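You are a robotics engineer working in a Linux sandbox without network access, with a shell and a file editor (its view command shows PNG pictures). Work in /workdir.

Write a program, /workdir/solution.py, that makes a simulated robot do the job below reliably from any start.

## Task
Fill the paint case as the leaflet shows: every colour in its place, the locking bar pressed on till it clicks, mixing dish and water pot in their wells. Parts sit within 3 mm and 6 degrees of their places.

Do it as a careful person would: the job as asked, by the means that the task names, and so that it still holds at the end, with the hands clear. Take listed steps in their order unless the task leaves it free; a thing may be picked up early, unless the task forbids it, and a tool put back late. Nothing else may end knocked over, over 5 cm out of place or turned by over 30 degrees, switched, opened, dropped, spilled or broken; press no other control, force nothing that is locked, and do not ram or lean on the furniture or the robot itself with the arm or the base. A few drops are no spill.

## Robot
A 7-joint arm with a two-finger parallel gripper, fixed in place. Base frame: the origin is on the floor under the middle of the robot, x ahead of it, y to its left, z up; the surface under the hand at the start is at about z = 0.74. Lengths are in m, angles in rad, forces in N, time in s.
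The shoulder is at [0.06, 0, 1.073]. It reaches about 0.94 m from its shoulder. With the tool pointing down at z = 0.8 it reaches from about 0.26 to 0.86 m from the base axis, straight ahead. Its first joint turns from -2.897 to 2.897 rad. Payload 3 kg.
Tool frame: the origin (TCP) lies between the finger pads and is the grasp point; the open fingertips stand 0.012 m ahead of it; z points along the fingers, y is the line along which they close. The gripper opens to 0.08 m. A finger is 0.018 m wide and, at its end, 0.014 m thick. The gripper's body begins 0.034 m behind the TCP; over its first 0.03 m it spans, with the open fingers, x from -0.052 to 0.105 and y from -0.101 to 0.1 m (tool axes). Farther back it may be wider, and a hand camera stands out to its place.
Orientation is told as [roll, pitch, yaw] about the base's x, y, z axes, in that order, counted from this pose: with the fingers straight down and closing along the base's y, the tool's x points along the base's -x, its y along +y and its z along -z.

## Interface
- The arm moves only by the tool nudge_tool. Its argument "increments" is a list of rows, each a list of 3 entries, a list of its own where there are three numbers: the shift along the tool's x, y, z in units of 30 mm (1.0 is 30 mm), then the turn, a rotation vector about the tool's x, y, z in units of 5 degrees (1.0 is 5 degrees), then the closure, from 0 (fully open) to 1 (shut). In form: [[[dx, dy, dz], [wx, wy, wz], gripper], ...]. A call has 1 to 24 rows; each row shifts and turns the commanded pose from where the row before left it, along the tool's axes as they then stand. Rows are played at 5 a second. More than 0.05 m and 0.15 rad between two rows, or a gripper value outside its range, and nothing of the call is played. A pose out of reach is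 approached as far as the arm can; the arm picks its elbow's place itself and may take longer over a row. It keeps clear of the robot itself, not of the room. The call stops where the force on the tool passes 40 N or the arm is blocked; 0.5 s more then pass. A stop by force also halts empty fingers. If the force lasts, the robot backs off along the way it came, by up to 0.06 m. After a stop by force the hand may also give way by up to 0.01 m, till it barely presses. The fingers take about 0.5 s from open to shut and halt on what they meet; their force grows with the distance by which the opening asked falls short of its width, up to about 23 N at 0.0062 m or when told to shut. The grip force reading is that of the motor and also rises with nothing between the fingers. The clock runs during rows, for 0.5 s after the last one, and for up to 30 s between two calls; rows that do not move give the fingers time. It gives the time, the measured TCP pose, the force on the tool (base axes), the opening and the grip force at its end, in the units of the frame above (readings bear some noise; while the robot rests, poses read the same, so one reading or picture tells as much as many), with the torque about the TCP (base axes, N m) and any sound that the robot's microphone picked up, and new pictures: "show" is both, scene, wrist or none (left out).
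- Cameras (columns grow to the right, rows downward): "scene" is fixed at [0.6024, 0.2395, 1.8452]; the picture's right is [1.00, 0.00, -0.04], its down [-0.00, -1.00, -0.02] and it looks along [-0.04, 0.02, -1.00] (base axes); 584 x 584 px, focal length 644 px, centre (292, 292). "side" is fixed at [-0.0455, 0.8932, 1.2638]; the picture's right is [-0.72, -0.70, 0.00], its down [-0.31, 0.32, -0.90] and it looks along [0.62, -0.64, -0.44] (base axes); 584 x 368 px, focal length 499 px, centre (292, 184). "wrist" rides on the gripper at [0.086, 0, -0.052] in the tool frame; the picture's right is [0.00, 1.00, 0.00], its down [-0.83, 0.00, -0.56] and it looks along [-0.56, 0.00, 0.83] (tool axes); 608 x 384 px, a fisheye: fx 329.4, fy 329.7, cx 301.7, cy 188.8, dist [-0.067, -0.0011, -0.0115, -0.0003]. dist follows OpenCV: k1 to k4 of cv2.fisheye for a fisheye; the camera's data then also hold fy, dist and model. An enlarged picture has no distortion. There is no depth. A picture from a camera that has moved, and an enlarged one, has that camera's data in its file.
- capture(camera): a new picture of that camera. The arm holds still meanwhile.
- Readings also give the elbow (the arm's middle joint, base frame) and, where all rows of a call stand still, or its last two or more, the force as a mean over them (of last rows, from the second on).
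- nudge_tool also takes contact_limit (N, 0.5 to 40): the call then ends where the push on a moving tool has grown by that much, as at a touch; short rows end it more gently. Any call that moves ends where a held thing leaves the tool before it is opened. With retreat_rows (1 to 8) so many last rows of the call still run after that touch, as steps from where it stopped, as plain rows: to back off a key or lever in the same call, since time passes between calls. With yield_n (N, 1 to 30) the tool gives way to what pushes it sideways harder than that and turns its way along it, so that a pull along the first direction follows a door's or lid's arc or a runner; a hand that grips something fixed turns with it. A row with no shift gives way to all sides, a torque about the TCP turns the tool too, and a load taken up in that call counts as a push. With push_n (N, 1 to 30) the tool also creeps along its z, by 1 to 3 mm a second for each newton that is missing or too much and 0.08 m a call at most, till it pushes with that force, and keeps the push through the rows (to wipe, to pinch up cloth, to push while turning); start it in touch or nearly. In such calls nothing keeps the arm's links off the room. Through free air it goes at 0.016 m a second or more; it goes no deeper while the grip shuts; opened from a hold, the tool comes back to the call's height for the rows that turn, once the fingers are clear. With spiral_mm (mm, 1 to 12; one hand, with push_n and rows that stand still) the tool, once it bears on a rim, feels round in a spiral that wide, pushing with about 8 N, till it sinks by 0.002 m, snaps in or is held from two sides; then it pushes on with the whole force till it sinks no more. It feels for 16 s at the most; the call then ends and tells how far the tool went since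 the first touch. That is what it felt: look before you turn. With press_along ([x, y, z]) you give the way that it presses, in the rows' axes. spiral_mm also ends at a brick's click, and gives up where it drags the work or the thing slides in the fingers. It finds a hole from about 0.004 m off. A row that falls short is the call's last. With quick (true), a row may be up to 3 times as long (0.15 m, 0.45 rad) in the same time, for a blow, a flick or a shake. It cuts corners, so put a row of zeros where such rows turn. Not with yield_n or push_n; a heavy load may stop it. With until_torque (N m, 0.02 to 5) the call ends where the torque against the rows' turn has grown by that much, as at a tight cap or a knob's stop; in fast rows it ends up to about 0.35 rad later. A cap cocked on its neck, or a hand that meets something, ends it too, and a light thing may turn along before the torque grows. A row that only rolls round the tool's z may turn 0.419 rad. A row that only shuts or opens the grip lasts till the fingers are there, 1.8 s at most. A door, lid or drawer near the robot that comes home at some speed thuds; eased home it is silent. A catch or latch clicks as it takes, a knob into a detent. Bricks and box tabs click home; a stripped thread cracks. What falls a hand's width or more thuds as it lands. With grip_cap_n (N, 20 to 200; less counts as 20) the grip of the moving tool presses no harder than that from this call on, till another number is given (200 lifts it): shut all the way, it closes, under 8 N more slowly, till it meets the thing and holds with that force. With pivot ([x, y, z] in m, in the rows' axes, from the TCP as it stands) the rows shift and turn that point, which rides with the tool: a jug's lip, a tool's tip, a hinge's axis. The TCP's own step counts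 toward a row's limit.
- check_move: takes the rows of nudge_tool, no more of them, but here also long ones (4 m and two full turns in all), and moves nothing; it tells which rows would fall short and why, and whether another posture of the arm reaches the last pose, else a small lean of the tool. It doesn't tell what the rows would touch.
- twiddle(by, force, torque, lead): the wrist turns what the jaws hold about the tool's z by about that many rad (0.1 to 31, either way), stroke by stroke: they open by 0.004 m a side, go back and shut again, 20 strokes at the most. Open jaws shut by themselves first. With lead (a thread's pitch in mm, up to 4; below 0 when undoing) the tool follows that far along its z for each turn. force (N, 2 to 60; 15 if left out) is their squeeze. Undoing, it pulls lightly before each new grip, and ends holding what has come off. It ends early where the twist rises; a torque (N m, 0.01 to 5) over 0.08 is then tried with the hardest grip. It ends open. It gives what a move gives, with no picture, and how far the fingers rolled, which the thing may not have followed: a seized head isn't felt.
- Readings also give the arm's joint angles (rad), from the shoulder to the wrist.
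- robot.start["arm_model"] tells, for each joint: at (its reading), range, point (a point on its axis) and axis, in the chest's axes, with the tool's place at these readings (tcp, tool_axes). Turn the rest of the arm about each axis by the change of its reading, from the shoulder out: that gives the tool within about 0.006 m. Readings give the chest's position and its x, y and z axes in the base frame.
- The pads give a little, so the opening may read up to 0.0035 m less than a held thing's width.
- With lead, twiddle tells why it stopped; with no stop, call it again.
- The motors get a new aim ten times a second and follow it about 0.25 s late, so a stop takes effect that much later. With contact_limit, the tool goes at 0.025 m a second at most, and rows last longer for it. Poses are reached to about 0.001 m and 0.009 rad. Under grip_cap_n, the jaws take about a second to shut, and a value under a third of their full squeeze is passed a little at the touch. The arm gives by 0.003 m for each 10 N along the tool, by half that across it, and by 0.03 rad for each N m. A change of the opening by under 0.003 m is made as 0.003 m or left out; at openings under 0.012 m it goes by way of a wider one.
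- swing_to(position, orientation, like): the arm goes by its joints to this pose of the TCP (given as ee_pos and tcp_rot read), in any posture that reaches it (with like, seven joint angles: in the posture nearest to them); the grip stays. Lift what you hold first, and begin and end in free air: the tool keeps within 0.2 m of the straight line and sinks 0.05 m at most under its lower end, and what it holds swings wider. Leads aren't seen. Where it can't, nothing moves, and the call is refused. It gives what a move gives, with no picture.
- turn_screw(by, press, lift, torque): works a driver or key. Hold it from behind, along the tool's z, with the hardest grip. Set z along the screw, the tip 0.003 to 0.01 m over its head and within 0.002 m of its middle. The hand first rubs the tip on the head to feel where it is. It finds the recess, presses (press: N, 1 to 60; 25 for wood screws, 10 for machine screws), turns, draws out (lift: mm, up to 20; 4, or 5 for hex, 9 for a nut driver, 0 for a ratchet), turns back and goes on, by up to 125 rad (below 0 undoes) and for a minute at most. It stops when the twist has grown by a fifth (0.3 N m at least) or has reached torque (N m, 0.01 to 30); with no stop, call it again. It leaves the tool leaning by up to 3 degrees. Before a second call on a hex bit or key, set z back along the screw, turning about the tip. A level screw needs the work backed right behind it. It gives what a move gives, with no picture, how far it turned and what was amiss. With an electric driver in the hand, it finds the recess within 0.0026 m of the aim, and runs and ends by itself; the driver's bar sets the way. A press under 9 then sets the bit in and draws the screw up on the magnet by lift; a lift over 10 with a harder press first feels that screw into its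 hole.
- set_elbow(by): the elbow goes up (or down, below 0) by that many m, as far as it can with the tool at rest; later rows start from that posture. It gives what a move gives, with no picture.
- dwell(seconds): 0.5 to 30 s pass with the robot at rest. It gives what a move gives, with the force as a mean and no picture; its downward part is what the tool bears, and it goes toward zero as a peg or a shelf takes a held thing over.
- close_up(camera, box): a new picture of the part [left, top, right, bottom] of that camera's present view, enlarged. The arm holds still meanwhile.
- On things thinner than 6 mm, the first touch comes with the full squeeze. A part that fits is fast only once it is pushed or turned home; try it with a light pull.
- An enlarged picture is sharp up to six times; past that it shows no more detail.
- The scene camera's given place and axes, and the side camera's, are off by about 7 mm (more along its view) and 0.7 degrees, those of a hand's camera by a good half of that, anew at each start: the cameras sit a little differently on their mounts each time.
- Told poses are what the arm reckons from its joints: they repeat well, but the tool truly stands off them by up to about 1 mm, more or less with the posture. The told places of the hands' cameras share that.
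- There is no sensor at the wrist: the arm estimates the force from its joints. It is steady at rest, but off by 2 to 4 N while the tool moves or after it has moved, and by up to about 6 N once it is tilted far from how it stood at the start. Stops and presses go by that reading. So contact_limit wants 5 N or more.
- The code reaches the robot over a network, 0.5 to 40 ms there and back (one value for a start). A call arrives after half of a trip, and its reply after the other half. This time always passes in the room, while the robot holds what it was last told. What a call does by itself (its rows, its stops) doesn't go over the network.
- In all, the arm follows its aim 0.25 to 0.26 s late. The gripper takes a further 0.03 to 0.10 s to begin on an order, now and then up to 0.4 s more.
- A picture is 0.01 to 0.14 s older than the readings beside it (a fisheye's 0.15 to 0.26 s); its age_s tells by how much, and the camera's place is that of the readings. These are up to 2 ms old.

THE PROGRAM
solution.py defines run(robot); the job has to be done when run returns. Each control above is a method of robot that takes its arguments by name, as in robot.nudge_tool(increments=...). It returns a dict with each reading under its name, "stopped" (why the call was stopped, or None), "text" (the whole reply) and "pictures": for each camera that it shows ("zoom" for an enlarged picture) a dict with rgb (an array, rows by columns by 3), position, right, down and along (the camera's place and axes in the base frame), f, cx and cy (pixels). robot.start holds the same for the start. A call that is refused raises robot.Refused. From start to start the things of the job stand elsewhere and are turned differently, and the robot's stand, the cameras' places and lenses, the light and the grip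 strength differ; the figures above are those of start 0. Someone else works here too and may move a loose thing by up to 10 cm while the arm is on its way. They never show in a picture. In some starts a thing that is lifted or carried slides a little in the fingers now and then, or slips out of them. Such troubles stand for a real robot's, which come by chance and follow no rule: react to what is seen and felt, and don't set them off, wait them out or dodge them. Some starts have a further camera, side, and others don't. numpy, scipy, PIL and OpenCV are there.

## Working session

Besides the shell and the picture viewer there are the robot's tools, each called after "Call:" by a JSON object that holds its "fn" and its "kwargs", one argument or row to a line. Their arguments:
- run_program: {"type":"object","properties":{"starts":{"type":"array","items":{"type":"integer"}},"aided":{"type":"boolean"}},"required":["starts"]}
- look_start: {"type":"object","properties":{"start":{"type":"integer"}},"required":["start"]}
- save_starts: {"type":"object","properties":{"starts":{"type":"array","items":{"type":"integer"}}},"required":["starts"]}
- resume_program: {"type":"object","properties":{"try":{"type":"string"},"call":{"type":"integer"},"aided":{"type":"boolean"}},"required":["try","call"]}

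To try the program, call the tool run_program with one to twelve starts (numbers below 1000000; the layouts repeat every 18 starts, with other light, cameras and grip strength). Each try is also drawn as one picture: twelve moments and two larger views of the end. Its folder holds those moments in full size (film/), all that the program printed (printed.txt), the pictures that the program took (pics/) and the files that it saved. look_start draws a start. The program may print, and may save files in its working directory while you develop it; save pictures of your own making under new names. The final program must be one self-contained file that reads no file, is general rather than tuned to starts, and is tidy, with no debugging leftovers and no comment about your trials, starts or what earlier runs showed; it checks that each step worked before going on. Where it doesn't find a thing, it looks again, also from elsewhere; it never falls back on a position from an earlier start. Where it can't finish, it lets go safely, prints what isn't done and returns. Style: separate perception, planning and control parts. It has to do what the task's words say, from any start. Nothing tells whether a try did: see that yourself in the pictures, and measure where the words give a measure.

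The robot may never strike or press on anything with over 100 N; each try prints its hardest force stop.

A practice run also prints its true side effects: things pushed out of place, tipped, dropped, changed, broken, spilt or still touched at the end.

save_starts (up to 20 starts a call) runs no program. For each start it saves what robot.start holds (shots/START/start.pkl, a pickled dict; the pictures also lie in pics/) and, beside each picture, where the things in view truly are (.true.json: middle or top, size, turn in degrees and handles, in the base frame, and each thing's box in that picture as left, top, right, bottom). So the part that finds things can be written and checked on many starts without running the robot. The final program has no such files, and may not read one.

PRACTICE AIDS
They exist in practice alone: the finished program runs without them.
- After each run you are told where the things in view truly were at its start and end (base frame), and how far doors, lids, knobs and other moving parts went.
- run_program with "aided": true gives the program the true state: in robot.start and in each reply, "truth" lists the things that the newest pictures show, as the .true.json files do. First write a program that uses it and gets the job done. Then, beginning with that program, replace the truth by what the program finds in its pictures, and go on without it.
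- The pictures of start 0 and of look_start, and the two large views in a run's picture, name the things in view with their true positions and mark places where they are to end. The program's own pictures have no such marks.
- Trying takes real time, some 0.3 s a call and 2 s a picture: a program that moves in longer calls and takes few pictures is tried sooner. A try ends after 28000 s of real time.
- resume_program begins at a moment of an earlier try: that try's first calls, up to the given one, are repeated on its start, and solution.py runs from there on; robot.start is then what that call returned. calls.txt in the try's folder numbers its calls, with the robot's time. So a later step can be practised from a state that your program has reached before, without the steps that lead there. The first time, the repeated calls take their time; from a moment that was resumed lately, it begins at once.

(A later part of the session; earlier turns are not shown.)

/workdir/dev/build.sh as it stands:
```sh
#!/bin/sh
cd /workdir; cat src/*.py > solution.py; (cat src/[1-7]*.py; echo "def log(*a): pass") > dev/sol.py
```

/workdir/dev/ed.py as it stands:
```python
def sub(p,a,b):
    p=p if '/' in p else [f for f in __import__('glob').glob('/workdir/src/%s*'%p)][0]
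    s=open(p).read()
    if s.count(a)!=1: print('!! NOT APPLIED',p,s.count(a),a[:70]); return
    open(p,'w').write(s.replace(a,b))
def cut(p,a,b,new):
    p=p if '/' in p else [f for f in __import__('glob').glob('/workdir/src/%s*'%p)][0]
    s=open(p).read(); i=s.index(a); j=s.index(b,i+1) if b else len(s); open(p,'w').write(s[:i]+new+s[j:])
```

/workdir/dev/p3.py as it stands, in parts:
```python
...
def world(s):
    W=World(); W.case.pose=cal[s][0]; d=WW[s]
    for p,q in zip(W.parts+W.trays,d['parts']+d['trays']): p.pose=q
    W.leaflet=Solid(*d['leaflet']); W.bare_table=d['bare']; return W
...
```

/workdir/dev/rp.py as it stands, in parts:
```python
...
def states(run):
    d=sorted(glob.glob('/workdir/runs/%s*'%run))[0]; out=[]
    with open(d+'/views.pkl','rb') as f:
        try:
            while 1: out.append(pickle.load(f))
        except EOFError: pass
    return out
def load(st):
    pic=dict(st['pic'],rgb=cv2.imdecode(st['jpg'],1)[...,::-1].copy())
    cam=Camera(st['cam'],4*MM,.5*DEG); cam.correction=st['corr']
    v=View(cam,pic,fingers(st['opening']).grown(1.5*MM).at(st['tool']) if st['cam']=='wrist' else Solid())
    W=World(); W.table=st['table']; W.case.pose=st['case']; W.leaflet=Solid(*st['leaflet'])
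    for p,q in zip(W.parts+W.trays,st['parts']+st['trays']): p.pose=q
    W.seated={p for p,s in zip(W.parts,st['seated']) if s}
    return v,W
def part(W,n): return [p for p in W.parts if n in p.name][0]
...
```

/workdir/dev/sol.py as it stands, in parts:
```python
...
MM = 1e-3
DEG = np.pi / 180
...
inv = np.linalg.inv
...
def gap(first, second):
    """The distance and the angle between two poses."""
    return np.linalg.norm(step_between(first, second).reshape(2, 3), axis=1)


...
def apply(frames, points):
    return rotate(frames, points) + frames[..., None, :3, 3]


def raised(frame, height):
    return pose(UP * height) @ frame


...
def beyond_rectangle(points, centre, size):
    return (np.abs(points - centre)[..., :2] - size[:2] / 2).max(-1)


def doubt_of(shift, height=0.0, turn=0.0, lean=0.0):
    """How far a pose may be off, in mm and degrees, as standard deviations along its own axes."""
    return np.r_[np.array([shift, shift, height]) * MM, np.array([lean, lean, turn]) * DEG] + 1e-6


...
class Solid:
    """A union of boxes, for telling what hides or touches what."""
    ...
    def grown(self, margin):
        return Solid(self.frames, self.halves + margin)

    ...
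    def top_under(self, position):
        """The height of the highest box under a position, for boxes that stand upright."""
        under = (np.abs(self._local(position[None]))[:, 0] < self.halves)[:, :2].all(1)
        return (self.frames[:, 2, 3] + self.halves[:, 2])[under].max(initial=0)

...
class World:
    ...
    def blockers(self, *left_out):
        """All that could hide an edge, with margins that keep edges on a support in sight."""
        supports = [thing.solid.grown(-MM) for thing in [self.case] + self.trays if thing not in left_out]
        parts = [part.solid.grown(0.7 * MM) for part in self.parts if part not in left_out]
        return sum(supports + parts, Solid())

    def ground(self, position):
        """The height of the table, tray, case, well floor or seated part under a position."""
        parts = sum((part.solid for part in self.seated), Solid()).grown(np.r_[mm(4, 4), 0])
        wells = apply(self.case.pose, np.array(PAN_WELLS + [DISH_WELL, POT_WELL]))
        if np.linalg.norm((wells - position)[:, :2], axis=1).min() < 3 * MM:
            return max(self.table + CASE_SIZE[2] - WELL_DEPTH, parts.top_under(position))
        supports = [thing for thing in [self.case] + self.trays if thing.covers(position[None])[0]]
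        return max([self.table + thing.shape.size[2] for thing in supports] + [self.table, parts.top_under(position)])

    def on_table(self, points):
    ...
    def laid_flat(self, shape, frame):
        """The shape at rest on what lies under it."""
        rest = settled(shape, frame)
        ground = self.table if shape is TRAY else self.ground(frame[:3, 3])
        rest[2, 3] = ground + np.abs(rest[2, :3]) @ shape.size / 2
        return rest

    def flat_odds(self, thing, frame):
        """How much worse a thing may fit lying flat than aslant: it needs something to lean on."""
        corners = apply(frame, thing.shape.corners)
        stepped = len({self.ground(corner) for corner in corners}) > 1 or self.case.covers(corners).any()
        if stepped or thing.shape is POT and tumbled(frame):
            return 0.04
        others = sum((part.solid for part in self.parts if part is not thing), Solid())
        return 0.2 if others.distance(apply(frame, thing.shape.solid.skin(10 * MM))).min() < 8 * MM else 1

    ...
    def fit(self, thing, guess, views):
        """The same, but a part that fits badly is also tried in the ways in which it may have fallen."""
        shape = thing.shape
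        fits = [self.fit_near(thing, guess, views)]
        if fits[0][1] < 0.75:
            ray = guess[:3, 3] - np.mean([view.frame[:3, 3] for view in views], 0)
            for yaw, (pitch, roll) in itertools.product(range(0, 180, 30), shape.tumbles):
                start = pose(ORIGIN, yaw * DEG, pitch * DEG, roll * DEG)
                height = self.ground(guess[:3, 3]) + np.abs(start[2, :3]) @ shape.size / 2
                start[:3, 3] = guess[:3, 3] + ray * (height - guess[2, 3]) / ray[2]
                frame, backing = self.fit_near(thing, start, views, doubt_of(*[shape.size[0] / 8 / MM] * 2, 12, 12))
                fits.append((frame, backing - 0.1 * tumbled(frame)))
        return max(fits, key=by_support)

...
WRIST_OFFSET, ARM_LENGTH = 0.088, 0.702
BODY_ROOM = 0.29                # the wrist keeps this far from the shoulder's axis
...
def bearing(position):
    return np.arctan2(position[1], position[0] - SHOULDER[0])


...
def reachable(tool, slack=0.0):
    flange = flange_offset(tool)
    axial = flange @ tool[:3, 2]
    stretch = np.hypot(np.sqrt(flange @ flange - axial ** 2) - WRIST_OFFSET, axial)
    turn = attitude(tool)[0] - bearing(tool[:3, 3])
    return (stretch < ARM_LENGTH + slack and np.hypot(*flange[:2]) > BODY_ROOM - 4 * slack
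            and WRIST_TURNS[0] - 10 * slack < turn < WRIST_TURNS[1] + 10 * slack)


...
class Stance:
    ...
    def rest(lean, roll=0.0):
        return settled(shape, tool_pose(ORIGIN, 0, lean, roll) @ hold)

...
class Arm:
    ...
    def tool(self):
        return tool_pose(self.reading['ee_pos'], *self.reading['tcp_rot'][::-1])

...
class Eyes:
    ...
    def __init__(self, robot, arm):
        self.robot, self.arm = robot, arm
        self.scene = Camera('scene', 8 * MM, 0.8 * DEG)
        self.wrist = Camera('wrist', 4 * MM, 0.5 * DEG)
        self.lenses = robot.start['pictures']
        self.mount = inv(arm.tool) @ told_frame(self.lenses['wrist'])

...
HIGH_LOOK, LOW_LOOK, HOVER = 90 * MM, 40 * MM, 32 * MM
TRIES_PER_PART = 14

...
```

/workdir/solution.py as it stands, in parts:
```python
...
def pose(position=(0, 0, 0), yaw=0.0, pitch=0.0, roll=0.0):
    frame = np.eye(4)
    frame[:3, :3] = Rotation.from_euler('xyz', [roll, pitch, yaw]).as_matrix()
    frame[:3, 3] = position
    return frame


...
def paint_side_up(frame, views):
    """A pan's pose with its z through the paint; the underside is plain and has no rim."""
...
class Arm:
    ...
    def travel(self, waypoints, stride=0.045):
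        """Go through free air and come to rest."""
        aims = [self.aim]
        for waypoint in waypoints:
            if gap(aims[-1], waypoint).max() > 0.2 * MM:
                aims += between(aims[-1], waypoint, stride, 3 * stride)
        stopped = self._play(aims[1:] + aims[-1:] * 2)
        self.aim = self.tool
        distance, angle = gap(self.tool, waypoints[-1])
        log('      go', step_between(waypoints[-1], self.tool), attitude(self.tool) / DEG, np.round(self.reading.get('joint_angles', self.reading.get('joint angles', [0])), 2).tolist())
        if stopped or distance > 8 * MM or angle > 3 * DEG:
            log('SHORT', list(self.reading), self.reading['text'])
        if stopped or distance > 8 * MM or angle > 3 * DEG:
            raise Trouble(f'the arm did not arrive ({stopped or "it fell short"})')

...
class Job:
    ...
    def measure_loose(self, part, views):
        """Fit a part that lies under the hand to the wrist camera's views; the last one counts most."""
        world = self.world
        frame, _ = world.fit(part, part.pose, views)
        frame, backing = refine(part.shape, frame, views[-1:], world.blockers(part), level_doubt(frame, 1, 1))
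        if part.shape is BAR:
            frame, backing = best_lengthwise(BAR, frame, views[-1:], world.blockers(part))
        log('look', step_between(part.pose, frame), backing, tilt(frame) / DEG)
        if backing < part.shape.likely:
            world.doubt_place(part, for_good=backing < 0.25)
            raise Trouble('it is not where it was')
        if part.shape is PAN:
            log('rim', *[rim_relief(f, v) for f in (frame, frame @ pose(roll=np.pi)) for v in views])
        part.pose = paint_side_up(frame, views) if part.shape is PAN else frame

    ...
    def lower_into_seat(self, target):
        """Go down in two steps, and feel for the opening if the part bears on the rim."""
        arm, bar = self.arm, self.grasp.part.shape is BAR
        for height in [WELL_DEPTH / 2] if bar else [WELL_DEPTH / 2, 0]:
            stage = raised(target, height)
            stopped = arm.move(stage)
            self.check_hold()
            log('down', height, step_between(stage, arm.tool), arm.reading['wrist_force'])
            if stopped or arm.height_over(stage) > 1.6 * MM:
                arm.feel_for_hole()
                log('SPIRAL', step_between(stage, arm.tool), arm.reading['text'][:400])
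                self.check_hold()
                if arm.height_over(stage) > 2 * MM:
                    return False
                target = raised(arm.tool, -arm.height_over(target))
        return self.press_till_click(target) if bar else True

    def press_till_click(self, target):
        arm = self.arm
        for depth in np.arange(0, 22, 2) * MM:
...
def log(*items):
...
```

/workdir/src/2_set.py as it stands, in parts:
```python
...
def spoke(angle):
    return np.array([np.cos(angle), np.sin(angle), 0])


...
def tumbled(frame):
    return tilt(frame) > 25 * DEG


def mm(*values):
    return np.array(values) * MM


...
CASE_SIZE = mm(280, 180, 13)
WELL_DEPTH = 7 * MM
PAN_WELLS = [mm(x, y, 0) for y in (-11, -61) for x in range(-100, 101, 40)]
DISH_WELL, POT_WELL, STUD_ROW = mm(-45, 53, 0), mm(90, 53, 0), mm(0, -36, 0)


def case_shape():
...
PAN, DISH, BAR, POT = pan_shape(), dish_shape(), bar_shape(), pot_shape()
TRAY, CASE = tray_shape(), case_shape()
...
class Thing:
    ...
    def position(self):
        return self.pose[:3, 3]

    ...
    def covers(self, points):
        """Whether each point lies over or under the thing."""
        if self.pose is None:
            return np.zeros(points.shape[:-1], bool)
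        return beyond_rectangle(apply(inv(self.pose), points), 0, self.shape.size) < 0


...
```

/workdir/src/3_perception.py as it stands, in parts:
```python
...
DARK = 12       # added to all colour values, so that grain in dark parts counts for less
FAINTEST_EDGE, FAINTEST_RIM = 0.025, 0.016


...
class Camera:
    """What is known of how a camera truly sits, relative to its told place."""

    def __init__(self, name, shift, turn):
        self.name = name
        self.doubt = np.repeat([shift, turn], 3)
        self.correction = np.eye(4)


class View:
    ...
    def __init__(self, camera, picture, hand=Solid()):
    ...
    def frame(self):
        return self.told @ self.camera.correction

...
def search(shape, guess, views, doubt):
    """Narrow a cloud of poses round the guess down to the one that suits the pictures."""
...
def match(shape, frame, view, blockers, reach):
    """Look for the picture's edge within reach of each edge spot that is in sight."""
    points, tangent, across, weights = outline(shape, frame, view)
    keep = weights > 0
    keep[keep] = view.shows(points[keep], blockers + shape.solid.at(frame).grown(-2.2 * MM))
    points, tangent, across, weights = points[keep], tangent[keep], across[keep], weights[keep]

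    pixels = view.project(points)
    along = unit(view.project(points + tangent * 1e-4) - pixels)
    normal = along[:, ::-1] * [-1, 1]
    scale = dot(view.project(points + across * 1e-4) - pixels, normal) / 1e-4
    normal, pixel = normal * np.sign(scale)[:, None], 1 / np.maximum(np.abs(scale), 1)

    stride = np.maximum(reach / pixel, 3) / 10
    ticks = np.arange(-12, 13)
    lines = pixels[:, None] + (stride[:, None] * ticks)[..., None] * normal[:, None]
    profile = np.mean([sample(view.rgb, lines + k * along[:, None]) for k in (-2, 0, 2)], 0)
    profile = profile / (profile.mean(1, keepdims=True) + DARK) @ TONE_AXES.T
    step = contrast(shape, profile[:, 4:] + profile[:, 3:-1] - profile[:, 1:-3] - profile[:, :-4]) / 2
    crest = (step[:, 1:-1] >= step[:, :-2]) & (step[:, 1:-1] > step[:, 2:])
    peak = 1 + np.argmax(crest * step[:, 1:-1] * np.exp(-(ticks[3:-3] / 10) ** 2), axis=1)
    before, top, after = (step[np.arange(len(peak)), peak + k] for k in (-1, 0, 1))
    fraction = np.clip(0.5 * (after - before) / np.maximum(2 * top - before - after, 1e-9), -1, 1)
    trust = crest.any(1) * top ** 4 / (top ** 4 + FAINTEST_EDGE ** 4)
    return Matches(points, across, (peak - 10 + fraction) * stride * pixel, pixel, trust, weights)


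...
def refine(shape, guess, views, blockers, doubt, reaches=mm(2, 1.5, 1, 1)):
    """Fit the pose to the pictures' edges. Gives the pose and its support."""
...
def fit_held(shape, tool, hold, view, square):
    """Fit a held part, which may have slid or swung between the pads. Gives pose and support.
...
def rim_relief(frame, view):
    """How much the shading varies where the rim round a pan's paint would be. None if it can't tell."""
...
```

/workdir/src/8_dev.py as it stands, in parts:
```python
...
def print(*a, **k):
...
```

```bash
cd /workdir && python - <<'E'
import sys; sys.path.insert(0,'dev')
from ed import *
sub('3','FAINTEST_EDGE, FAINTEST_RIM = 0.025, 0.016\n','FAINTEST_RIM = 0.016\n')
sub('3','''    def __init__(self, name, shift, turn):
        self.name = name
''','''    def __init__(self, name, shift, turn, faintest_edge):
        self.name, self.faintest_edge = name, faintest_edge
''')
sub('3','FAINTEST_EDGE ** 4','view.camera.faintest_edge ** 4')
sub('6',"Camera('scene', 8 * MM, 0.8 * DEG)","Camera('scene', 8 * MM, 0.8 * DEG, faintest_edge=0.025)")
sub('6',"Camera('wrist', 4 * MM, 0.5 * DEG)","Camera('wrist', 4 * MM, 0.5 * DEG, faintest_edge=0.013)")
sub('dev/rp.py',"Camera(st['cam'],4*MM,.5*DEG)","Camera(st['cam'],4*MM,.5*DEG,.013 if st['cam']=='wrist' else .025)")
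sub('4','''    def ground(self, position):
        """The height of the table, tray, case, well floor or seated part under a position."""
        parts = sum((part.solid for part in self.seated), Solid()).grown(np.r_[mm(4, 4), 0])
        wells = apply(self.case.pose, np.array(PAN_WELLS + [DISH_WELL, POT_WELL]))
        if np.linalg.norm((wells - position)[:, :2], axis=1).min() < 3 * MM:
            return max(self.table + CASE_SIZE[2] - WELL_DEPTH, parts.top_under(position))
        supports = [thing for thing in [self.case] + self.trays if thing.covers(position[None])[0]]
        return max([self.table + thing.shape.size[2] for thing in supports] + [self.table, parts.top_under(position)])
''','''    def ground(self, shape, position):
        """The height of the table, tray, case, well floor or seated part that would bear a shape."""
        if shape is TRAY:
            return self.table
        height = max((thing.shape.size[2] for thing in [self.case] + self.trays
                      if thing.covers(position[None])[0]), default=0)
        local = apply(inv(self.case.pose), position[None])
        if (np.linalg.norm((WELLS - local)[:, :2], axis=1).min() < 3 * MM
                or shape is PAN and beyond_rectangle(local, DISH_WELL, DISH.size)[0] < -10 * MM):
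            height -= WELL_DEPTH
        seated = sum((part.solid for part in self.seated), Solid()).grown(mm(4, 4, 0))
        return max(self.table + height, seated.top_under(position))
''')
sub('4','''        ground = self.table if shape is TRAY else self.ground(frame[:3, 3])
        rest[2, 3] = ground + np.abs(rest[2, :3]) @ shape.size / 2
''','''        rest[2, 3] = self.ground(shape, frame[:3, 3]) + np.abs(rest[2, :3]) @ shape.size / 2
''')
sub('4','''        stepped = len({self.ground(corner) for corner in corners}) > 1 or self.case.covers(corners).any()
        if stepped or thing.shape is POT and tumbled(frame):
''','''        stepped = len({self.ground(thing.shape, corner) for corner in corners}) > 1
        if stepped or self.case.covers(corners).any() or thing.shape is POT and tumbled(frame):
''')
sub('4','self.ground(guess[:3, 3])','self.ground(shape, guess[:3, 3])')
sub('2','''mm(90, 53, 0), mm(0, -36, 0)
''','''mm(90, 53, 0), mm(0, -36, 0)
WELLS = np.array(PAN_WELLS + [DISH_WELL, POT_WELL])
''')
sub('5','''    return (stretch < ARM_LENGTH + slack and np.hypot(*flange[:2]) > BODY_ROOM - 4 * slack
''','''    outward = tool[:3, 2] @ spoke(bearing(tool[:3, 3]))   # near the body the wrist bends little that way
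    room = BODY_ROOM + 0.2 * max(outward - 0.4, 0)
    return (stretch < ARM_LENGTH + slack and np.hypot(*flange[:2]) > room - 4 * slack
''')
sub('7','TRIES_PER_PART = 14','TRIES_PER_PART = 20')
E
sh dev/build.sh; cat > dev/t9.py <<'E'
import sys,time,os,pickle; os.environ['OMP_NUM_THREADS']='1'; os.environ['OPENBLAS_NUM_THREADS']='1'; sys.path.insert(0,'dev')
from rp import *
from multiprocessing import Pool
cv2.setNumThreads(1)
def one(run):
    S=states(run); H=[];C=[];R=[];K=[]
    for k in range(5,len(S)-1):
        s=S[k]
        if s['cam']!='wrist' or not s['table']: continue
        v,W=load(s)
        if s['held']:
            p=part(W,s['held']); r=[]
            for th in (.025,.013):
                v.camera.faintest_edge=th; r.append(fit_held(p.shape,s['tool'],s['hold'],v,True))
            H.append((gap(r[0][0],r[1][0])[0]/MM,r[0][1],r[1][1],run,k,p.name))
        elif S[k-1]['held'] and S[k-1]['cam']=='wrist':
            p=part(W,S[k-1]['held']); shape=p.shape; r=[]
            for th in (.025,.013):
                v.camera.faintest_edge=th
                cf,cb=refine(CASE, W.case.pose, [v], W.blockers(W.case), doubt_of(3, 1, 1.5), mm(4, 3, 2, 1, 1))
                seat=cf@p.seat; bl=W.blockers(p)
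                level, ls = refine(shape, seat, [v], bl, doubt_of(1, 0.3, 2), mm(1.5, 1, 1))
                free, fs = refine(shape, search(shape, raised(seat, 1.5 * MM), [v], shape.doubt / 2), [v], bl, shape.doubt / 2)
                r.append((not(fs>ls+.1 and free[2,3]>seat[2,3]+1.3*MM or ls<shape.likely+.1 or gap(seat,level)[0]>2.5*MM),round(float(ls),2),cf,cb))
            K.append((gap(r[0][2],r[1][2])[0]/MM,r[0][3],r[1][3]))
            if not(r[0][0] and r[1][0]): C.append((run,k,p.name,r[0][:2],r[1][:2]))
            if shape is PAN: R.append((rim_relief(level,v),run,k,p.name))
    return H,C,R,K
if __name__=='__main__':
    runs=[d.split('/')[-1] for d in sorted(glob.glob('/workdir/runs/015*'))]+['027_start2','027_start17','027_start14']
    with Pool(2) as P: O=P.map(one,runs)
    H,C,R,K=(sum((o[i] for o in O),[]) for i in range(4))
    A=np.array([h[:3] for h in H]); print('hold',len(A),'shift pct',np.percentile(A[:,0],[50,90,99]).round(2).tolist(),'support',np.percentile(A[:,1:],[0,2,50],axis=0).round(2).tolist())
    print([(round(float(h[0]),1),)+h[3:] for h in H if h[0]>1])
    K=np.array(K); print('case',np.percentile(K,[0,50,99],axis=0).round(2).tolist())
    print(*C,sep='\n'); print('rim none',sum(r[0] is None for r in R),len(R),[(round(float(r[0]),3),)+r[1:] for r in sorted(r for r in R if r[0] is not None)[:8]])
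E
timeout 570 python dev/t9.py
```

```text
hold 625 shift pct [0.0, 0.03, 0.46] support [[0.63, 0.73], [0.78, 0.83], [0.97, 0.98]]
[(1.2, '015_start12', 146, 'locking bar'), (1.6, '015_start12', 155, 'mixing dish'), (1.5, '015_start14', 155, 'locking bar'), (2.7, '015_start17', 147, 'locking bar'), (2.3, '015_start17', 148, 'locking bar')]
case [[0.0, 0.77, 0.87], [0.0, 0.96, 0.98], [0.07, 0.99, 1.0]]
('015_start7', 207, 'mixing dish', (False, 0.61), (False, 0.66))
rim none 0 151 [(0.048, '027_start14', 23, 'white pan'), (0.052, '015_start17', 16, 'white pan'), (0.056, '015_start8', 66, 'purple pan'), (0.057, '015_start14', 33, 'yellow pan'), (0.059, '027_start17', 23, 'white pan'), (0.06, '015_start11', 66, 'purple pan'), (0.06, '015_start14', 43, 'orange pan'), (0.062, '015_start10', 16, 'white pan')]
```

```bash
cd /workdir && python - <<'E'
import sys; sys.path.insert(0,'dev')
from ed import *
sub('7','''        if backing < part.shape.likely:
            world.doubt''','''        if backing < part.shape.likely - (0.15 if len(views) == 1 else 0):
            world.doubt''')
sub('7','''            return False
        world.seated.add(part)
''','''            return False
        if shape is PAN and tumbled(paint_side_up(level, [view])):
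            part.pose = level @ pose(roll=np.pi)
            return False
        world.seated.add(part)
''')
sub('7','''        if part.shape is PAN:
            log('rim',''','''        if part.shape is PAN:  # dev
            log('rim',''')
sub('6','''        if stopped or distance > 8 * MM or angle > 3 * DEG:
            log('SHORT', list(self.reading), self.reading['text'])''','''        if stopped or distance > 8 * MM or angle > 3 * DEG:  # dev
            log('SHORT', self.reading['text'])''')
E
cat > dev/final.sh <<'E'
#!/bin/sh
# final build: no dev part, no log lines
cd /workdir; cat src/[1-7]*.py | grep -v '^ *log(\|# dev$' > solution.py
E
sh dev/final.sh; awk 'length>110 {print FILENAME": "FNR": "length}' src/[1-7]*.py | wc -l;  awk 'length>110 {print FNR": "$0}' solution.py; python -m pyflakes solution.py 2>&1 | head; wc -l solution.py
```

```text
13
596:     fits = {x: refine(shape, frame @ pose(mm(x, 0, 0)), views, blockers, doubt_of(1, 0.5, 0.5, 0.5), mm(1.3, 1, 1))
678:             self.rgb[cells], self.light[cells] = sample(view.rgb, view.project(self.points[cells])), view.light
717:         top = (beyond < 0) & ~wells & (contents.distance(cells.reshape(-1, 3) + UP * 0.01) > 0).reshape(wells.shape)
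797:             frame, backing = max((frame, backing), find_case(view, guess, (0.35, 0.35), contents), key=by_support)
867:                 frame, backing = self.fit_near(thing, start, views, doubt_of(*[shape.size[0] / 8 / MM] * 2, 12, 12))
945:             foot = chart.frame @ pose([x.mean(), offset + slope * x.mean(), 0], np.arctan(slope), 0, -20 * DEG)
953:         for group in [[thing for thing in things if (thing in self.seated) == seated] for seated in (False, True)]:
1098:     grips, leans, rolls = (TUMBLED_GRIPS, WIDE_LEANS, WIDE_ROLLS) if tumbled(part.pose) else (GRIPS, LEANS, ROLLS)
1130:         span = np.ptp(rotate(frame, part.shape.corners) @ tool[:3, 1]) - part.shape.size[grip.axis] + grip.width
1577:                 view = self.eyes.from_hand(surroundings(self.world.case.pose @ pose([x, 0, 0]), CASE_SIZE, 0.1))
1791:         if grasp.part is part and gap(part.pose, self.world.seat(part))[0] < 4 * MM and not tumbled(part.pose):
python3.13: No module named pyflakes
1849 solution.py
```

```bash
cd /workdir && cat dev/final.sh && wc -l src/* && sh dev/final.sh && awk 'length>110{print FILENAME": "FNR": "length}' solution.py
```

```text
#!/bin/sh
# final build: no dev part, no log lines
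cd /workdir; cat src/[1-7]*.py | grep -v '^ *log(\|# dev$' > solution.py
  169 src/1_geometry.py
  208 src/2_set.py
  385 src/3_perception.py
  208 src/4_world.py
  308 src/5_planning.py
  186 src/6_control.py
  404 src/7_job.py
  124 src/8_dev.py
 1992 total
solution.py: 596: 115
solution.py: 678: 111
solution.py: 717: 116
solution.py: 797: 114
solution.py: 867: 116
solution.py: 945: 111
solution.py: 953: 115
solution.py: 1098: 114
solution.py: 1130: 112
solution.py: 1577: 112
solution.py: 1791: 111
```

```bash
cd /workdir && sed -n 1,520p solution.py
```

```text
"""Fill the paint case as its leaflet shows.

The program repeats one cycle until every part is seated: survey the table, take the next part of
the leaflet, measure it in the hand, seat it and check it.

Parts of this file: geometry, the set, perception, planning, control, the job.
Lengths are in m, angles in rad, forces in N. Poses are 4 x 4 matrices, in the base frame unless
they are named otherwise.
"""
import itertools
from collections import Counter, defaultdict
from contextlib import suppress
from dataclasses import dataclass

import cv2
import numpy as np
from scipy.spatial import ConvexHull, cKDTree
from scipy.spatial.transform import Rotation
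from scipy.stats import theilslopes

MM = 1e-3
DEG = np.pi / 180
AXES = np.eye(3)
ORIGIN, UP = np.zeros(3), AXES[2]
inv = np.linalg.inv


# ======================================================================================
# Geometry
# ======================================================================================

def pose(position=(0, 0, 0), yaw=0.0, pitch=0.0, roll=0.0):
    frame = np.eye(4)
    frame[:3, :3] = Rotation.from_euler('xyz', [roll, pitch, yaw]).as_matrix()
    frame[:3, 3] = position
    return frame


def twist(steps):
    """Poses from rows of a shift and a rotation vector."""
    steps = np.asarray(steps, float)
    frames = np.broadcast_to(np.eye(4), steps.shape[:-1] + (4, 4)).copy()
    frames[..., :3, :3] = Rotation.from_rotvec(steps[..., 3:]).as_matrix()
    frames[..., :3, 3] = steps[..., :3]
    return frames


def step_between(start, end):
    """The shift and rotation vector, in the axes of start, that lead to end."""
    change = inv(start) @ end
    return np.r_[change[:3, 3], Rotation.from_matrix(change[:3, :3]).as_rotvec()]


def gap(first, second):
    """The distance and the angle between two poses."""
    return np.linalg.norm(step_between(first, second).reshape(2, 3), axis=1)


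def rotate(frames, vectors):
    return vectors @ frames[..., :3, :3].swapaxes(-1, -2)


def apply(frames, points):
    return rotate(frames, points) + frames[..., None, :3, 3]


def raised(frame, height):
    return pose(UP * height) @ frame


def heading(frame):
    return np.arctan2(frame[1, 0], frame[0, 0])


def tilt(frame):
    return np.arccos(np.clip(frame[2, 2], -1, 1))


def wrap(angle):
    return (angle + np.pi) % (2 * np.pi) - np.pi


def dot(first, second):
    return np.einsum('...i,...i->...', first, second)


def unit(vectors):
    return vectors / np.sqrt(dot(vectors, vectors) + 1e-18)[..., None]


def grid(xs, ys, zs):
    return np.array(list(itertools.product(xs, ys, zs)), float)


def beyond_rectangle(points, centre, size):
    return (np.abs(points - centre)[..., :2] - size[:2] / 2).max(-1)


def doubt_of(shift, height=0.0, turn=0.0, lean=0.0):
    """How far a pose may be off, in mm and degrees, as standard deviations along its own axes."""
    return np.r_[np.array([shift, shift, height]) * MM, np.array([lean, lean, turn]) * DEG] + 1e-6


def level_doubt(frame, shift, turn):
    """The same for a thing that rests on one of its faces, and can only slide and turn there."""
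    return (doubt_of(shift, 0, turn).reshape(2, 3) @ np.abs(frame[:3, :3])).ravel()


class Solid:
    """A union of boxes, for telling what hides or touches what."""

    def __init__(self, frames=(), halves=()):
        self.frames = np.reshape(frames, (-1, 4, 4))
        self.halves = np.reshape(halves, (-1, 3))

    @staticmethod
    def box(centre, size, yaw=0.0):
        return Solid(pose(centre, yaw), np.divide(size, 2))

    @staticmethod
    def drum(centre, diameter, height):
        size = diameter, diameter * np.tan(np.pi / 8), height
        return sum((Solid.box(centre, size, k * np.pi / 4) for k in range(4)), Solid())

    def __add__(self, other):
        return Solid(np.r_[self.frames, other.frames], np.r_[self.halves, other.halves])

    def at(self, frame):
        return Solid(frame @ self.frames, self.halves)

    def grown(self, margin):
        return Solid(self.frames, self.halves + margin)

    def near(self, point, radius):
        keep = self._distances(np.reshape(point, (1, 3)))[:, 0] < radius
        return Solid(self.frames[keep], self.halves[keep])

    def _local(self, points):
        return (points - self.frames[:, None, :3, 3]) @ self.frames[:, :3, :3]

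    def _distances(self, points):
        beyond = np.abs(self._local(points)) - self.halves[:, None]
        outside = np.maximum(beyond, 0)
        return np.sqrt(dot(outside, outside)) + np.minimum(beyond.max(-1), 0)

    def distance(self, points):
        """The distance of each point from the solid, negative inside."""
        return self._distances(points).min(0, initial=1.0)

    def top_under(self, position):
        """The height of the highest box under a position, for boxes that stand upright."""
        under = (np.abs(self._local(position[None]))[:, 0] < self.halves)[:, :2].all(1)
        return (self.frames[:, 2, 3] + self.halves[:, 2])[under].max(initial=0)

    def hides(self, eye, points):
        """Whether the solid stands between the eye and each point."""
        start = self._local(eye[None])
        way = self._local(points) - start + 1e-12
        low, high = (-self.halves[:, None] - start) / way, (self.halves[:, None] - start) / way
        enter, leave = np.minimum(low, high).max(-1), np.maximum(low, high).min(-1)
        return (np.maximum(enter, 0) < np.minimum(leave, 1)).any(0)

    def skin(self, spacing):
        """Points spread over the surfaces of the boxes."""
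        clouds = []
        for frame, half in zip(self.frames, self.halves):
            cube = grid(*(np.linspace(-1, 1, int(2 * h / spacing) + 2) for h in half))
            clouds.append(apply(frame, cube[np.abs(cube).max(1) == 1] * half))
        return np.vstack(clouds)


# ======================================================================================
# The set: shapes, colours and the leaflet's order
# ======================================================================================

def edge(point, tangent, face, other_face, radius=0.0, crease=1.0):
    """A spot on an edge between two faces; crease is its weight while both faces are in view."""
    return np.r_[point, tangent, face, other_face, radius, crease]


def spread(length, spacing):
    count = max(2, round(length / spacing))
    return ((np.arange(count) + 0.5) / count - 0.5) * (length - 2 * MM)


def rectangle_edges(centre, size, spacing, outward=1, face=UP, radius=0.0, crease=1.0):
    """The rim of a level face: outward is 1 round a block and -1 round a well."""
    spacing = np.broadcast_to(spacing, 2)
    return [edge(centre - face * radius + AXES[k] * along
                 + AXES[1 - k] * side * (size[1 - k] / 2 - radius),
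                 AXES[k], face, AXES[1 - k] * side * outward, radius, crease)
            for k in range(2) for side in (-1, 1) for along in spread(size[k], spacing[k])]


def box_edges(centre, size, spacing, radius=0.0, crease=0.15):
    """A block whose edges are rounded to this radius."""
    half = size / 2
    uprights = [edge(centre + (half - radius) * [a, b, 0] + UP * z, UP, AXES[0] * a, AXES[1] * b,
                     radius, 0)
                for a in (-1, 1) for b in (-1, 1) for z in np.array([-0.3, 0.2, 0.6]) * half[2]]
    top = rectangle_edges(centre + UP * half, size, spacing, 1, UP, radius, crease)
    base = rectangle_edges(centre - UP * half, size, spacing, 1, -UP, radius, 0)
    return top + uprights + base


def spoke(angle):
    return np.array([np.cos(angle), np.sin(angle), 0])


def circle_edges(centre, diameter, outward, face=UP, crease=1.0):
    return [edge(centre + spoke(a) * diameter / 2, np.cross(UP, spoke(a)), face,
                 spoke(a) * outward, 0, crease) for a in np.arange(0, 360, 10) * DEG]


def cone_edges(top, foot, height):
    slope = (top - foot) / 2 / height
    return [edge(spoke(a) * ((top + foot) / 4 + slope * z) + UP * z, unit(UP + spoke(a) * slope),
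                 spoke(a - 5 * DEG) - UP * slope, spoke(a + 5 * DEG) - UP * slope, 0, 0)
            for a in np.arange(0, 360, 10) * DEG for z in spread(height, 6 * MM)]


# A fit's support is the share of the shape's edge spots that lie on edges of the picture.
LIKELY = 0.55   # the least support at which a fitted pose is believed
SURE = 0.72     # the same for the case, whose wells repeat


@dataclass(eq=False)
class Shape:
    size: np.ndarray
    solid: Solid
    edges: np.ndarray
    turns: int                  # how many turns about its z leave it looking the same
    bright_top: bool = False    # at every edge the top face is the brighter side
    tumbles: tuple = ()         # pitch and roll, in degrees, of the ways in which it may land
    likely: float = LIKELY      # less for a shape with faint edges

    @property
    def corners(self):
        return grid(*[(-0.5, 0.5)] * 3) * self.size

    @property
    def doubt(self):
        """How far a first guess at its pose may be off; small things may lie aslant."""
        return doubt_of(3, 3, 5, 10) if self.size.max() < 40 * MM else doubt_of(4, 2, 2, 1.5)


def settled(shape, frame):
    """The frame, turned about its middle, once the shape has tipped onto a face."""
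    up = frame[2, :3]
    axis = np.argmax(np.abs(up) / shape.size)
    turn, _ = Rotation.align_vectors([UP], [frame[:3, axis] * np.sign(up[axis])])
    rest = frame.copy()
    rest[:3, :3] = turn.as_matrix() @ frame[:3, :3]
    return rest


def tumbled(frame):
    return tilt(frame) > 25 * DEG


def mm(*values):
    return np.array(values) * MM


def pan_shape():
    """The paint stands a little proud of the pan's body."""
    size, body = mm(34, 26, 16), (mm(0, 0, -0.5), mm(34, 26, 15))
    return Shape(size, Solid.box(ORIGIN, size), np.array(box_edges(*body, *mm(4, 1.25))), 2,
                 tumbles=((0, 0), (0, 90), (90, 0), (30, 0), (-30, 0), (0, 40), (0, -40)))


def dish_shape():
    """The dish stands on a foot that is hidden under its body."""
    size, body = mm(130.8, 50.3, 17), (mm(0, 0, 1.5), mm(130.8, 50.3, 14.3))
    return Shape(size, Solid.box(ORIGIN, size), np.array(box_edges(*body, *mm(8, 1.65))), 2)


def bar_shape():
    """Only its short ends tell where it lies lengthwise, so their spots stand close together."""
    strip, handle = (mm(0, 0, -6.8), mm(274, 32.1, 8.4)), (mm(0, 0, 3.5), mm(80, 12.3, 15))
    edges = box_edges(*strip, mm(12, 2.5)) + box_edges(*handle, mm(8, 1), 2 * MM, crease=1)
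    return Shape(mm(274, 32, 22), Solid.box(*strip) + Solid.box(*handle), np.array(edges), 2,
                 likely=0.45)


def pot_shape():
    edges = (circle_edges(mm(0, 0, 24.3), 50.5 * MM, 1, crease=0.3)
             + circle_edges(mm(0, 0, -25), 44.8 * MM, 1, -UP) + cone_edges(*mm(51.2, 44.8, 50)))
    solid = Solid.drum(mm(0, 0, 12.5), *mm(50, 25)) + Solid.drum(mm(0, 0, -12.5), *mm(46, 25))
    return Shape(mm(50, 50, 50), solid, np.array(edges), 24, tumbles=((25, 0), (-25, 0), (86, 0), (-86, 0)))


def tray_shape():
    board, rail = mm(230, 300, 6), Solid.box(mm(0, 150, 8), mm(234, 10, 22))
    edges = rectangle_edges(mm(0, 0, 3), board, 10 * MM)
    return Shape(board, Solid.box(ORIGIN, board) + rail, np.array(edges), 2)


# The case's frame lies in the middle of its top, x along the rows of wells, y toward the dish.
CASE_SIZE = mm(280, 180, 13)
WELL_DEPTH = 7 * MM
PAN_WELLS = [mm(x, y, 0) for y in (-11, -61) for x in range(-100, 101, 40)]
DISH_WELL, POT_WELL, STUD_ROW = mm(-45, 53, 0), mm(90, 53, 0), mm(0, -36, 0)
WELLS = np.array(PAN_WELLS + [DISH_WELL, POT_WELL])


def case_shape():
    edges = rectangle_edges(ORIGIN, CASE_SIZE, 8 * MM)
    edges += rectangle_edges(DISH_WELL, mm(131.5, 51.4), 8 * MM, -1)
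    edges += circle_edges(POT_WELL, 46.4 * MM, -1)
    for well in PAN_WELLS:
        edges += rectangle_edges(well, mm(35.1, 27.1), 6 * MM, -1)
    solid = Solid.box(-UP * CASE_SIZE / 2, CASE_SIZE)
    for x in (-130, 0, 130):
        solid += Solid.box(STUD_ROW + mm(x, 0, 8), mm(10, 10, 16))
    return Shape(CASE_SIZE, solid, np.array(edges), 1, bright_top=True)


PAN, DISH, BAR, POT = pan_shape(), dish_shape(), bar_shape(), pot_shape()
TRAY, CASE = tray_shape(), case_shape()

# Colours under a light in which the table shows as TABLE_COLOUR. The pans are in the leaflet's
# order: the row next to the dish from left to right, then the outer row.
PAN_COLOURS = {
    'white': (243, 246, 245), 'yellow': (255, 219, 59), 'orange': (250, 133, 56),
    'red': (217, 69, 62), 'pink': (246, 146, 187), 'purple': (118, 75, 165),
    'blue': (59, 98, 203), 'teal': (53, 162, 171), 'green': (78, 159, 68),
    'brown': (126, 86, 62), 'grey': (153, 158, 166), 'black': (63, 64, 66)}
TABLE_COLOUR, TRAY_COLOUR, PAPER_COLOUR = (150, 165, 162), (120, 91, 69), (240, 243, 243)


@dataclass(eq=False)
class Thing:
    name: str
    shape: Shape
    colours: list = None
    seat: np.ndarray = None     # where it belongs, in the case's frame
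    pose: np.ndarray = None     # None while it is not known

    @property
    def position(self):
        return self.pose[:3, 3]

    @property
    def solid(self):
        return Solid() if self.pose is None else self.shape.solid.at(self.pose)

    def covers(self, points):
        """Whether each point lies over or under the thing."""
        if self.pose is None:
            return np.zeros(points.shape[:-1], bool)
        return beyond_rectangle(apply(inv(self.pose), points), 0, self.shape.size) < 0


def leaflet_parts():
    """All parts, in the order in which they are put in."""
    def in_well(shape, well):
        return pose(well + UP * (shape.size[2] / 2 - WELL_DEPTH))

    pans = [Thing(name + ' pan', PAN, [colour], in_well(PAN, well))
            for (name, colour), well in zip(PAN_COLOURS.items(), PAN_WELLS)]
    return pans + [
        Thing('locking bar', BAR, [(73, 77, 83)], pose(STUD_ROW + mm(0, 0, 20))),
        Thing('mixing dish', DISH, [(243, 246, 245), (186, 188, 185)], in_well(DISH, DISH_WELL)),
        Thing('water pot', POT, [(46, 70, 94), (95, 135, 175)], in_well(POT, POT_WELL))]


FINGERTIP = 13 * MM
HAND_BODY = Solid.box(mm(26.5, 0, -79), mm(157, 202, 90))


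def fingers(opening):
    """Both fingers in the tool's frame; they slant outward behind the pads."""
    pieces = [(18, 0, 14, -2, 13), (18, 0, 20, -12, -2), (20, 4, 28, -22, -12), (24, 8, 36, -34, -22)]
    return sum((Solid.box(mm(0, side * (inner + outer) / 2, (back + front) / 2)
                          + AXES[1] * side * opening / 2, mm(width, outer - inner, front - back))
                for width, inner, outer, back, front in pieces for side in (-1, 1)), Solid())


# ======================================================================================
# Perception
# ======================================================================================

TONE_AXES = np.array([[0.2, 0.2, 0.2], [0.71, 0, -0.71], [-0.41, 0.82, -0.41]], np.float32)
DARK = 12       # added to all colour values, so that grain in dark parts counts for less
FAINTEST_RIM = 0.016


def tones(rgb):
    """Lightness and two hue values on a log scale, where a change of light only adds a constant."""
    return np.log(np.asarray(rgb, np.float32) + DARK) @ TONE_AXES.T


def sample(image, pixels):
    flat = pixels.reshape(-1, 2).astype(np.float32)
    table = np.pad(flat, ((0, -len(flat) % 512 or 512), (0, 0))).reshape(-1, 512, 2)
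    values = cv2.remap(image, table, None, cv2.INTER_LINEAR, borderMode=cv2.BORDER_REPLICATE)
    return values.reshape(-1, 3)[:len(flat)].reshape(pixels.shape[:-1] + (3,))


def told_frame(picture):
    axes = np.array([picture['right'], picture['down'], picture['along']]).T
    frame = pose(picture['position'])
    frame[:3, :3] = Rotation.from_matrix(axes).as_matrix()
    return frame


class Camera:
    """What is known of how a camera truly sits, relative to its told place."""

    def __init__(self, name, shift, turn, faintest_edge):
        self.name, self.faintest_edge = name, faintest_edge
        self.doubt = np.repeat([shift, turn], 3)
        self.correction = np.eye(4)


class View:
    """A picture without distortion; hand is the part of the robot that may be in the way."""

    def __init__(self, camera, picture, hand=Solid()):
        self.camera, self.hand = camera, hand
        self.told = told_frame(picture)
        self.focal = picture['f']
        self.centre = np.array([picture['cx'], picture['cy']]) - 0.5
        self.rgb = cv2.GaussianBlur(picture['rgb'].astype(np.float32), (0, 0), 0.7)
        self.tones = tones(self.rgb)
        self.light = np.ones(3)

    @property
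    def frame(self):
        return self.told @ self.camera.correction

    def project(self, points):
        frame = self.frame
        local = (points - frame[:3, 3]) @ frame[:3, :3]
        return self.focal * local[..., :2] / np.maximum(local[..., 2:], MM) + self.centre

    def frames(self, pixels, margin=3):
        return ((pixels > margin) & (pixels < np.array(self.rgb.shape[1::-1]) - 1 - margin)).all(-1)

    def shows(self, points, blockers=Solid()):
        shown = self.frames(self.project(points))
        shown[shown] = ~(blockers + self.hand).hides(self.frame[:3, 3], points[shown])
        return shown

    def colours_at(self, points, blockers=Solid()):
        return sample(self.rgb, self.project(points[self.shows(points, blockers)]))

    def gauge_light(self, table_points):
        """Take the gain of each colour channel from spots of bare table."""
        colours = self.colours_at(table_points)
        if len(colours):
            self.light = np.median(colours, 0) / TABLE_COLOUR


# ---------------------------------------------------------------------- fitting edges

def outline(shape, frames, view):
    """The shape's edge spots at these poses: points, directions across the edge, weights."""
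    points = apply(frames, shape.edges[:, 0:3])
    tangent, face, other = (rotate(frames, shape.edges[:, k:k + 3]) for k in (3, 6, 9))
    radius, crease = shape.edges[:, 12:13], shape.edges[:, 13]
    ray = points - view.frame[:3, 3]
    facing = (dot(face, ray) < 0).astype(int) + (dot(other, ray) < 0)
    across = unit(np.cross(tangent, ray))
    across *= np.sign(dot(across, face + other))[..., None]
    points = points + radius * np.where((facing == 1)[..., None], across, unit(face + other))
    if shape.bright_top:
        across *= -np.sign(dot(across, other))[..., None]
    return points, tangent, across, np.choose(facing, [0, 1, crease])


def contrast(shape, difference):
    if shape.bright_top:
        return np.maximum(difference[..., 0], 0)
    return np.sqrt(dot(difference, difference))


def rough_scores(shape, frames, views, blur):
    """How well each pose puts its edges within blur of changes in colour."""
    total = weight = 1e-9
    for view in views:
        points, _, across, weights = outline(shape, frames, view)
        outer, inner = view.project(points + across * blur), view.project(points - across * blur)
        step = contrast(shape, sample(view.tones, outer) - sample(view.tones, inner))
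        weights = weights * view.frames(outer)
        total = total + (weights * step / (step + 0.15)).sum(-1)
        weight = weight + weights.sum(-1)
    return total / weight


def search(shape, guess, views, doubt):
    """Narrow a cloud of poses round the guess down to the one that suits the pictures."""
    random = np.random.default_rng(0)
    best, mean, deviation = np.zeros(6), np.zeros(6), np.array(doubt)
    for blur in mm(2.5, 1.8, 1.3, 1.0, 0.7):
        steps = np.vstack([best, mean + deviation * random.standard_normal((300, 6))])
        scores = rough_scores(shape, guess @ twist(steps), views, blur)
        scores -= 0.002 * ((steps / doubt) ** 2).sum(1)
        elite = steps[np.argsort(-scores)[:25]]
        best, mean, deviation = elite[0], elite.mean(0), 1.2 * elite.std(0)
    return guess @ twist(best)


@dataclass
class Matches:
    """Edge spots of a model and the picture's edges next to them."""
    points: np.ndarray
    across: np.ndarray
    offsets: np.ndarray     # from the spot to the picture's edge, along across
    pixel: np.ndarray       # the size of a pixel there
    trust: np.ndarray       # 0 to 1: how clear the picture's edge is
    weights: np.ndarray

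    def slopes(self, frame):
        """How the spots move across their edges with a step in this frame."""
        turning = np.cross(self.points - frame[:3, 3], self.across)
        return np.c_[self.across @ frame[:3, :3], turning @ frame[:3, :3]]

    def tolerance(self):
```

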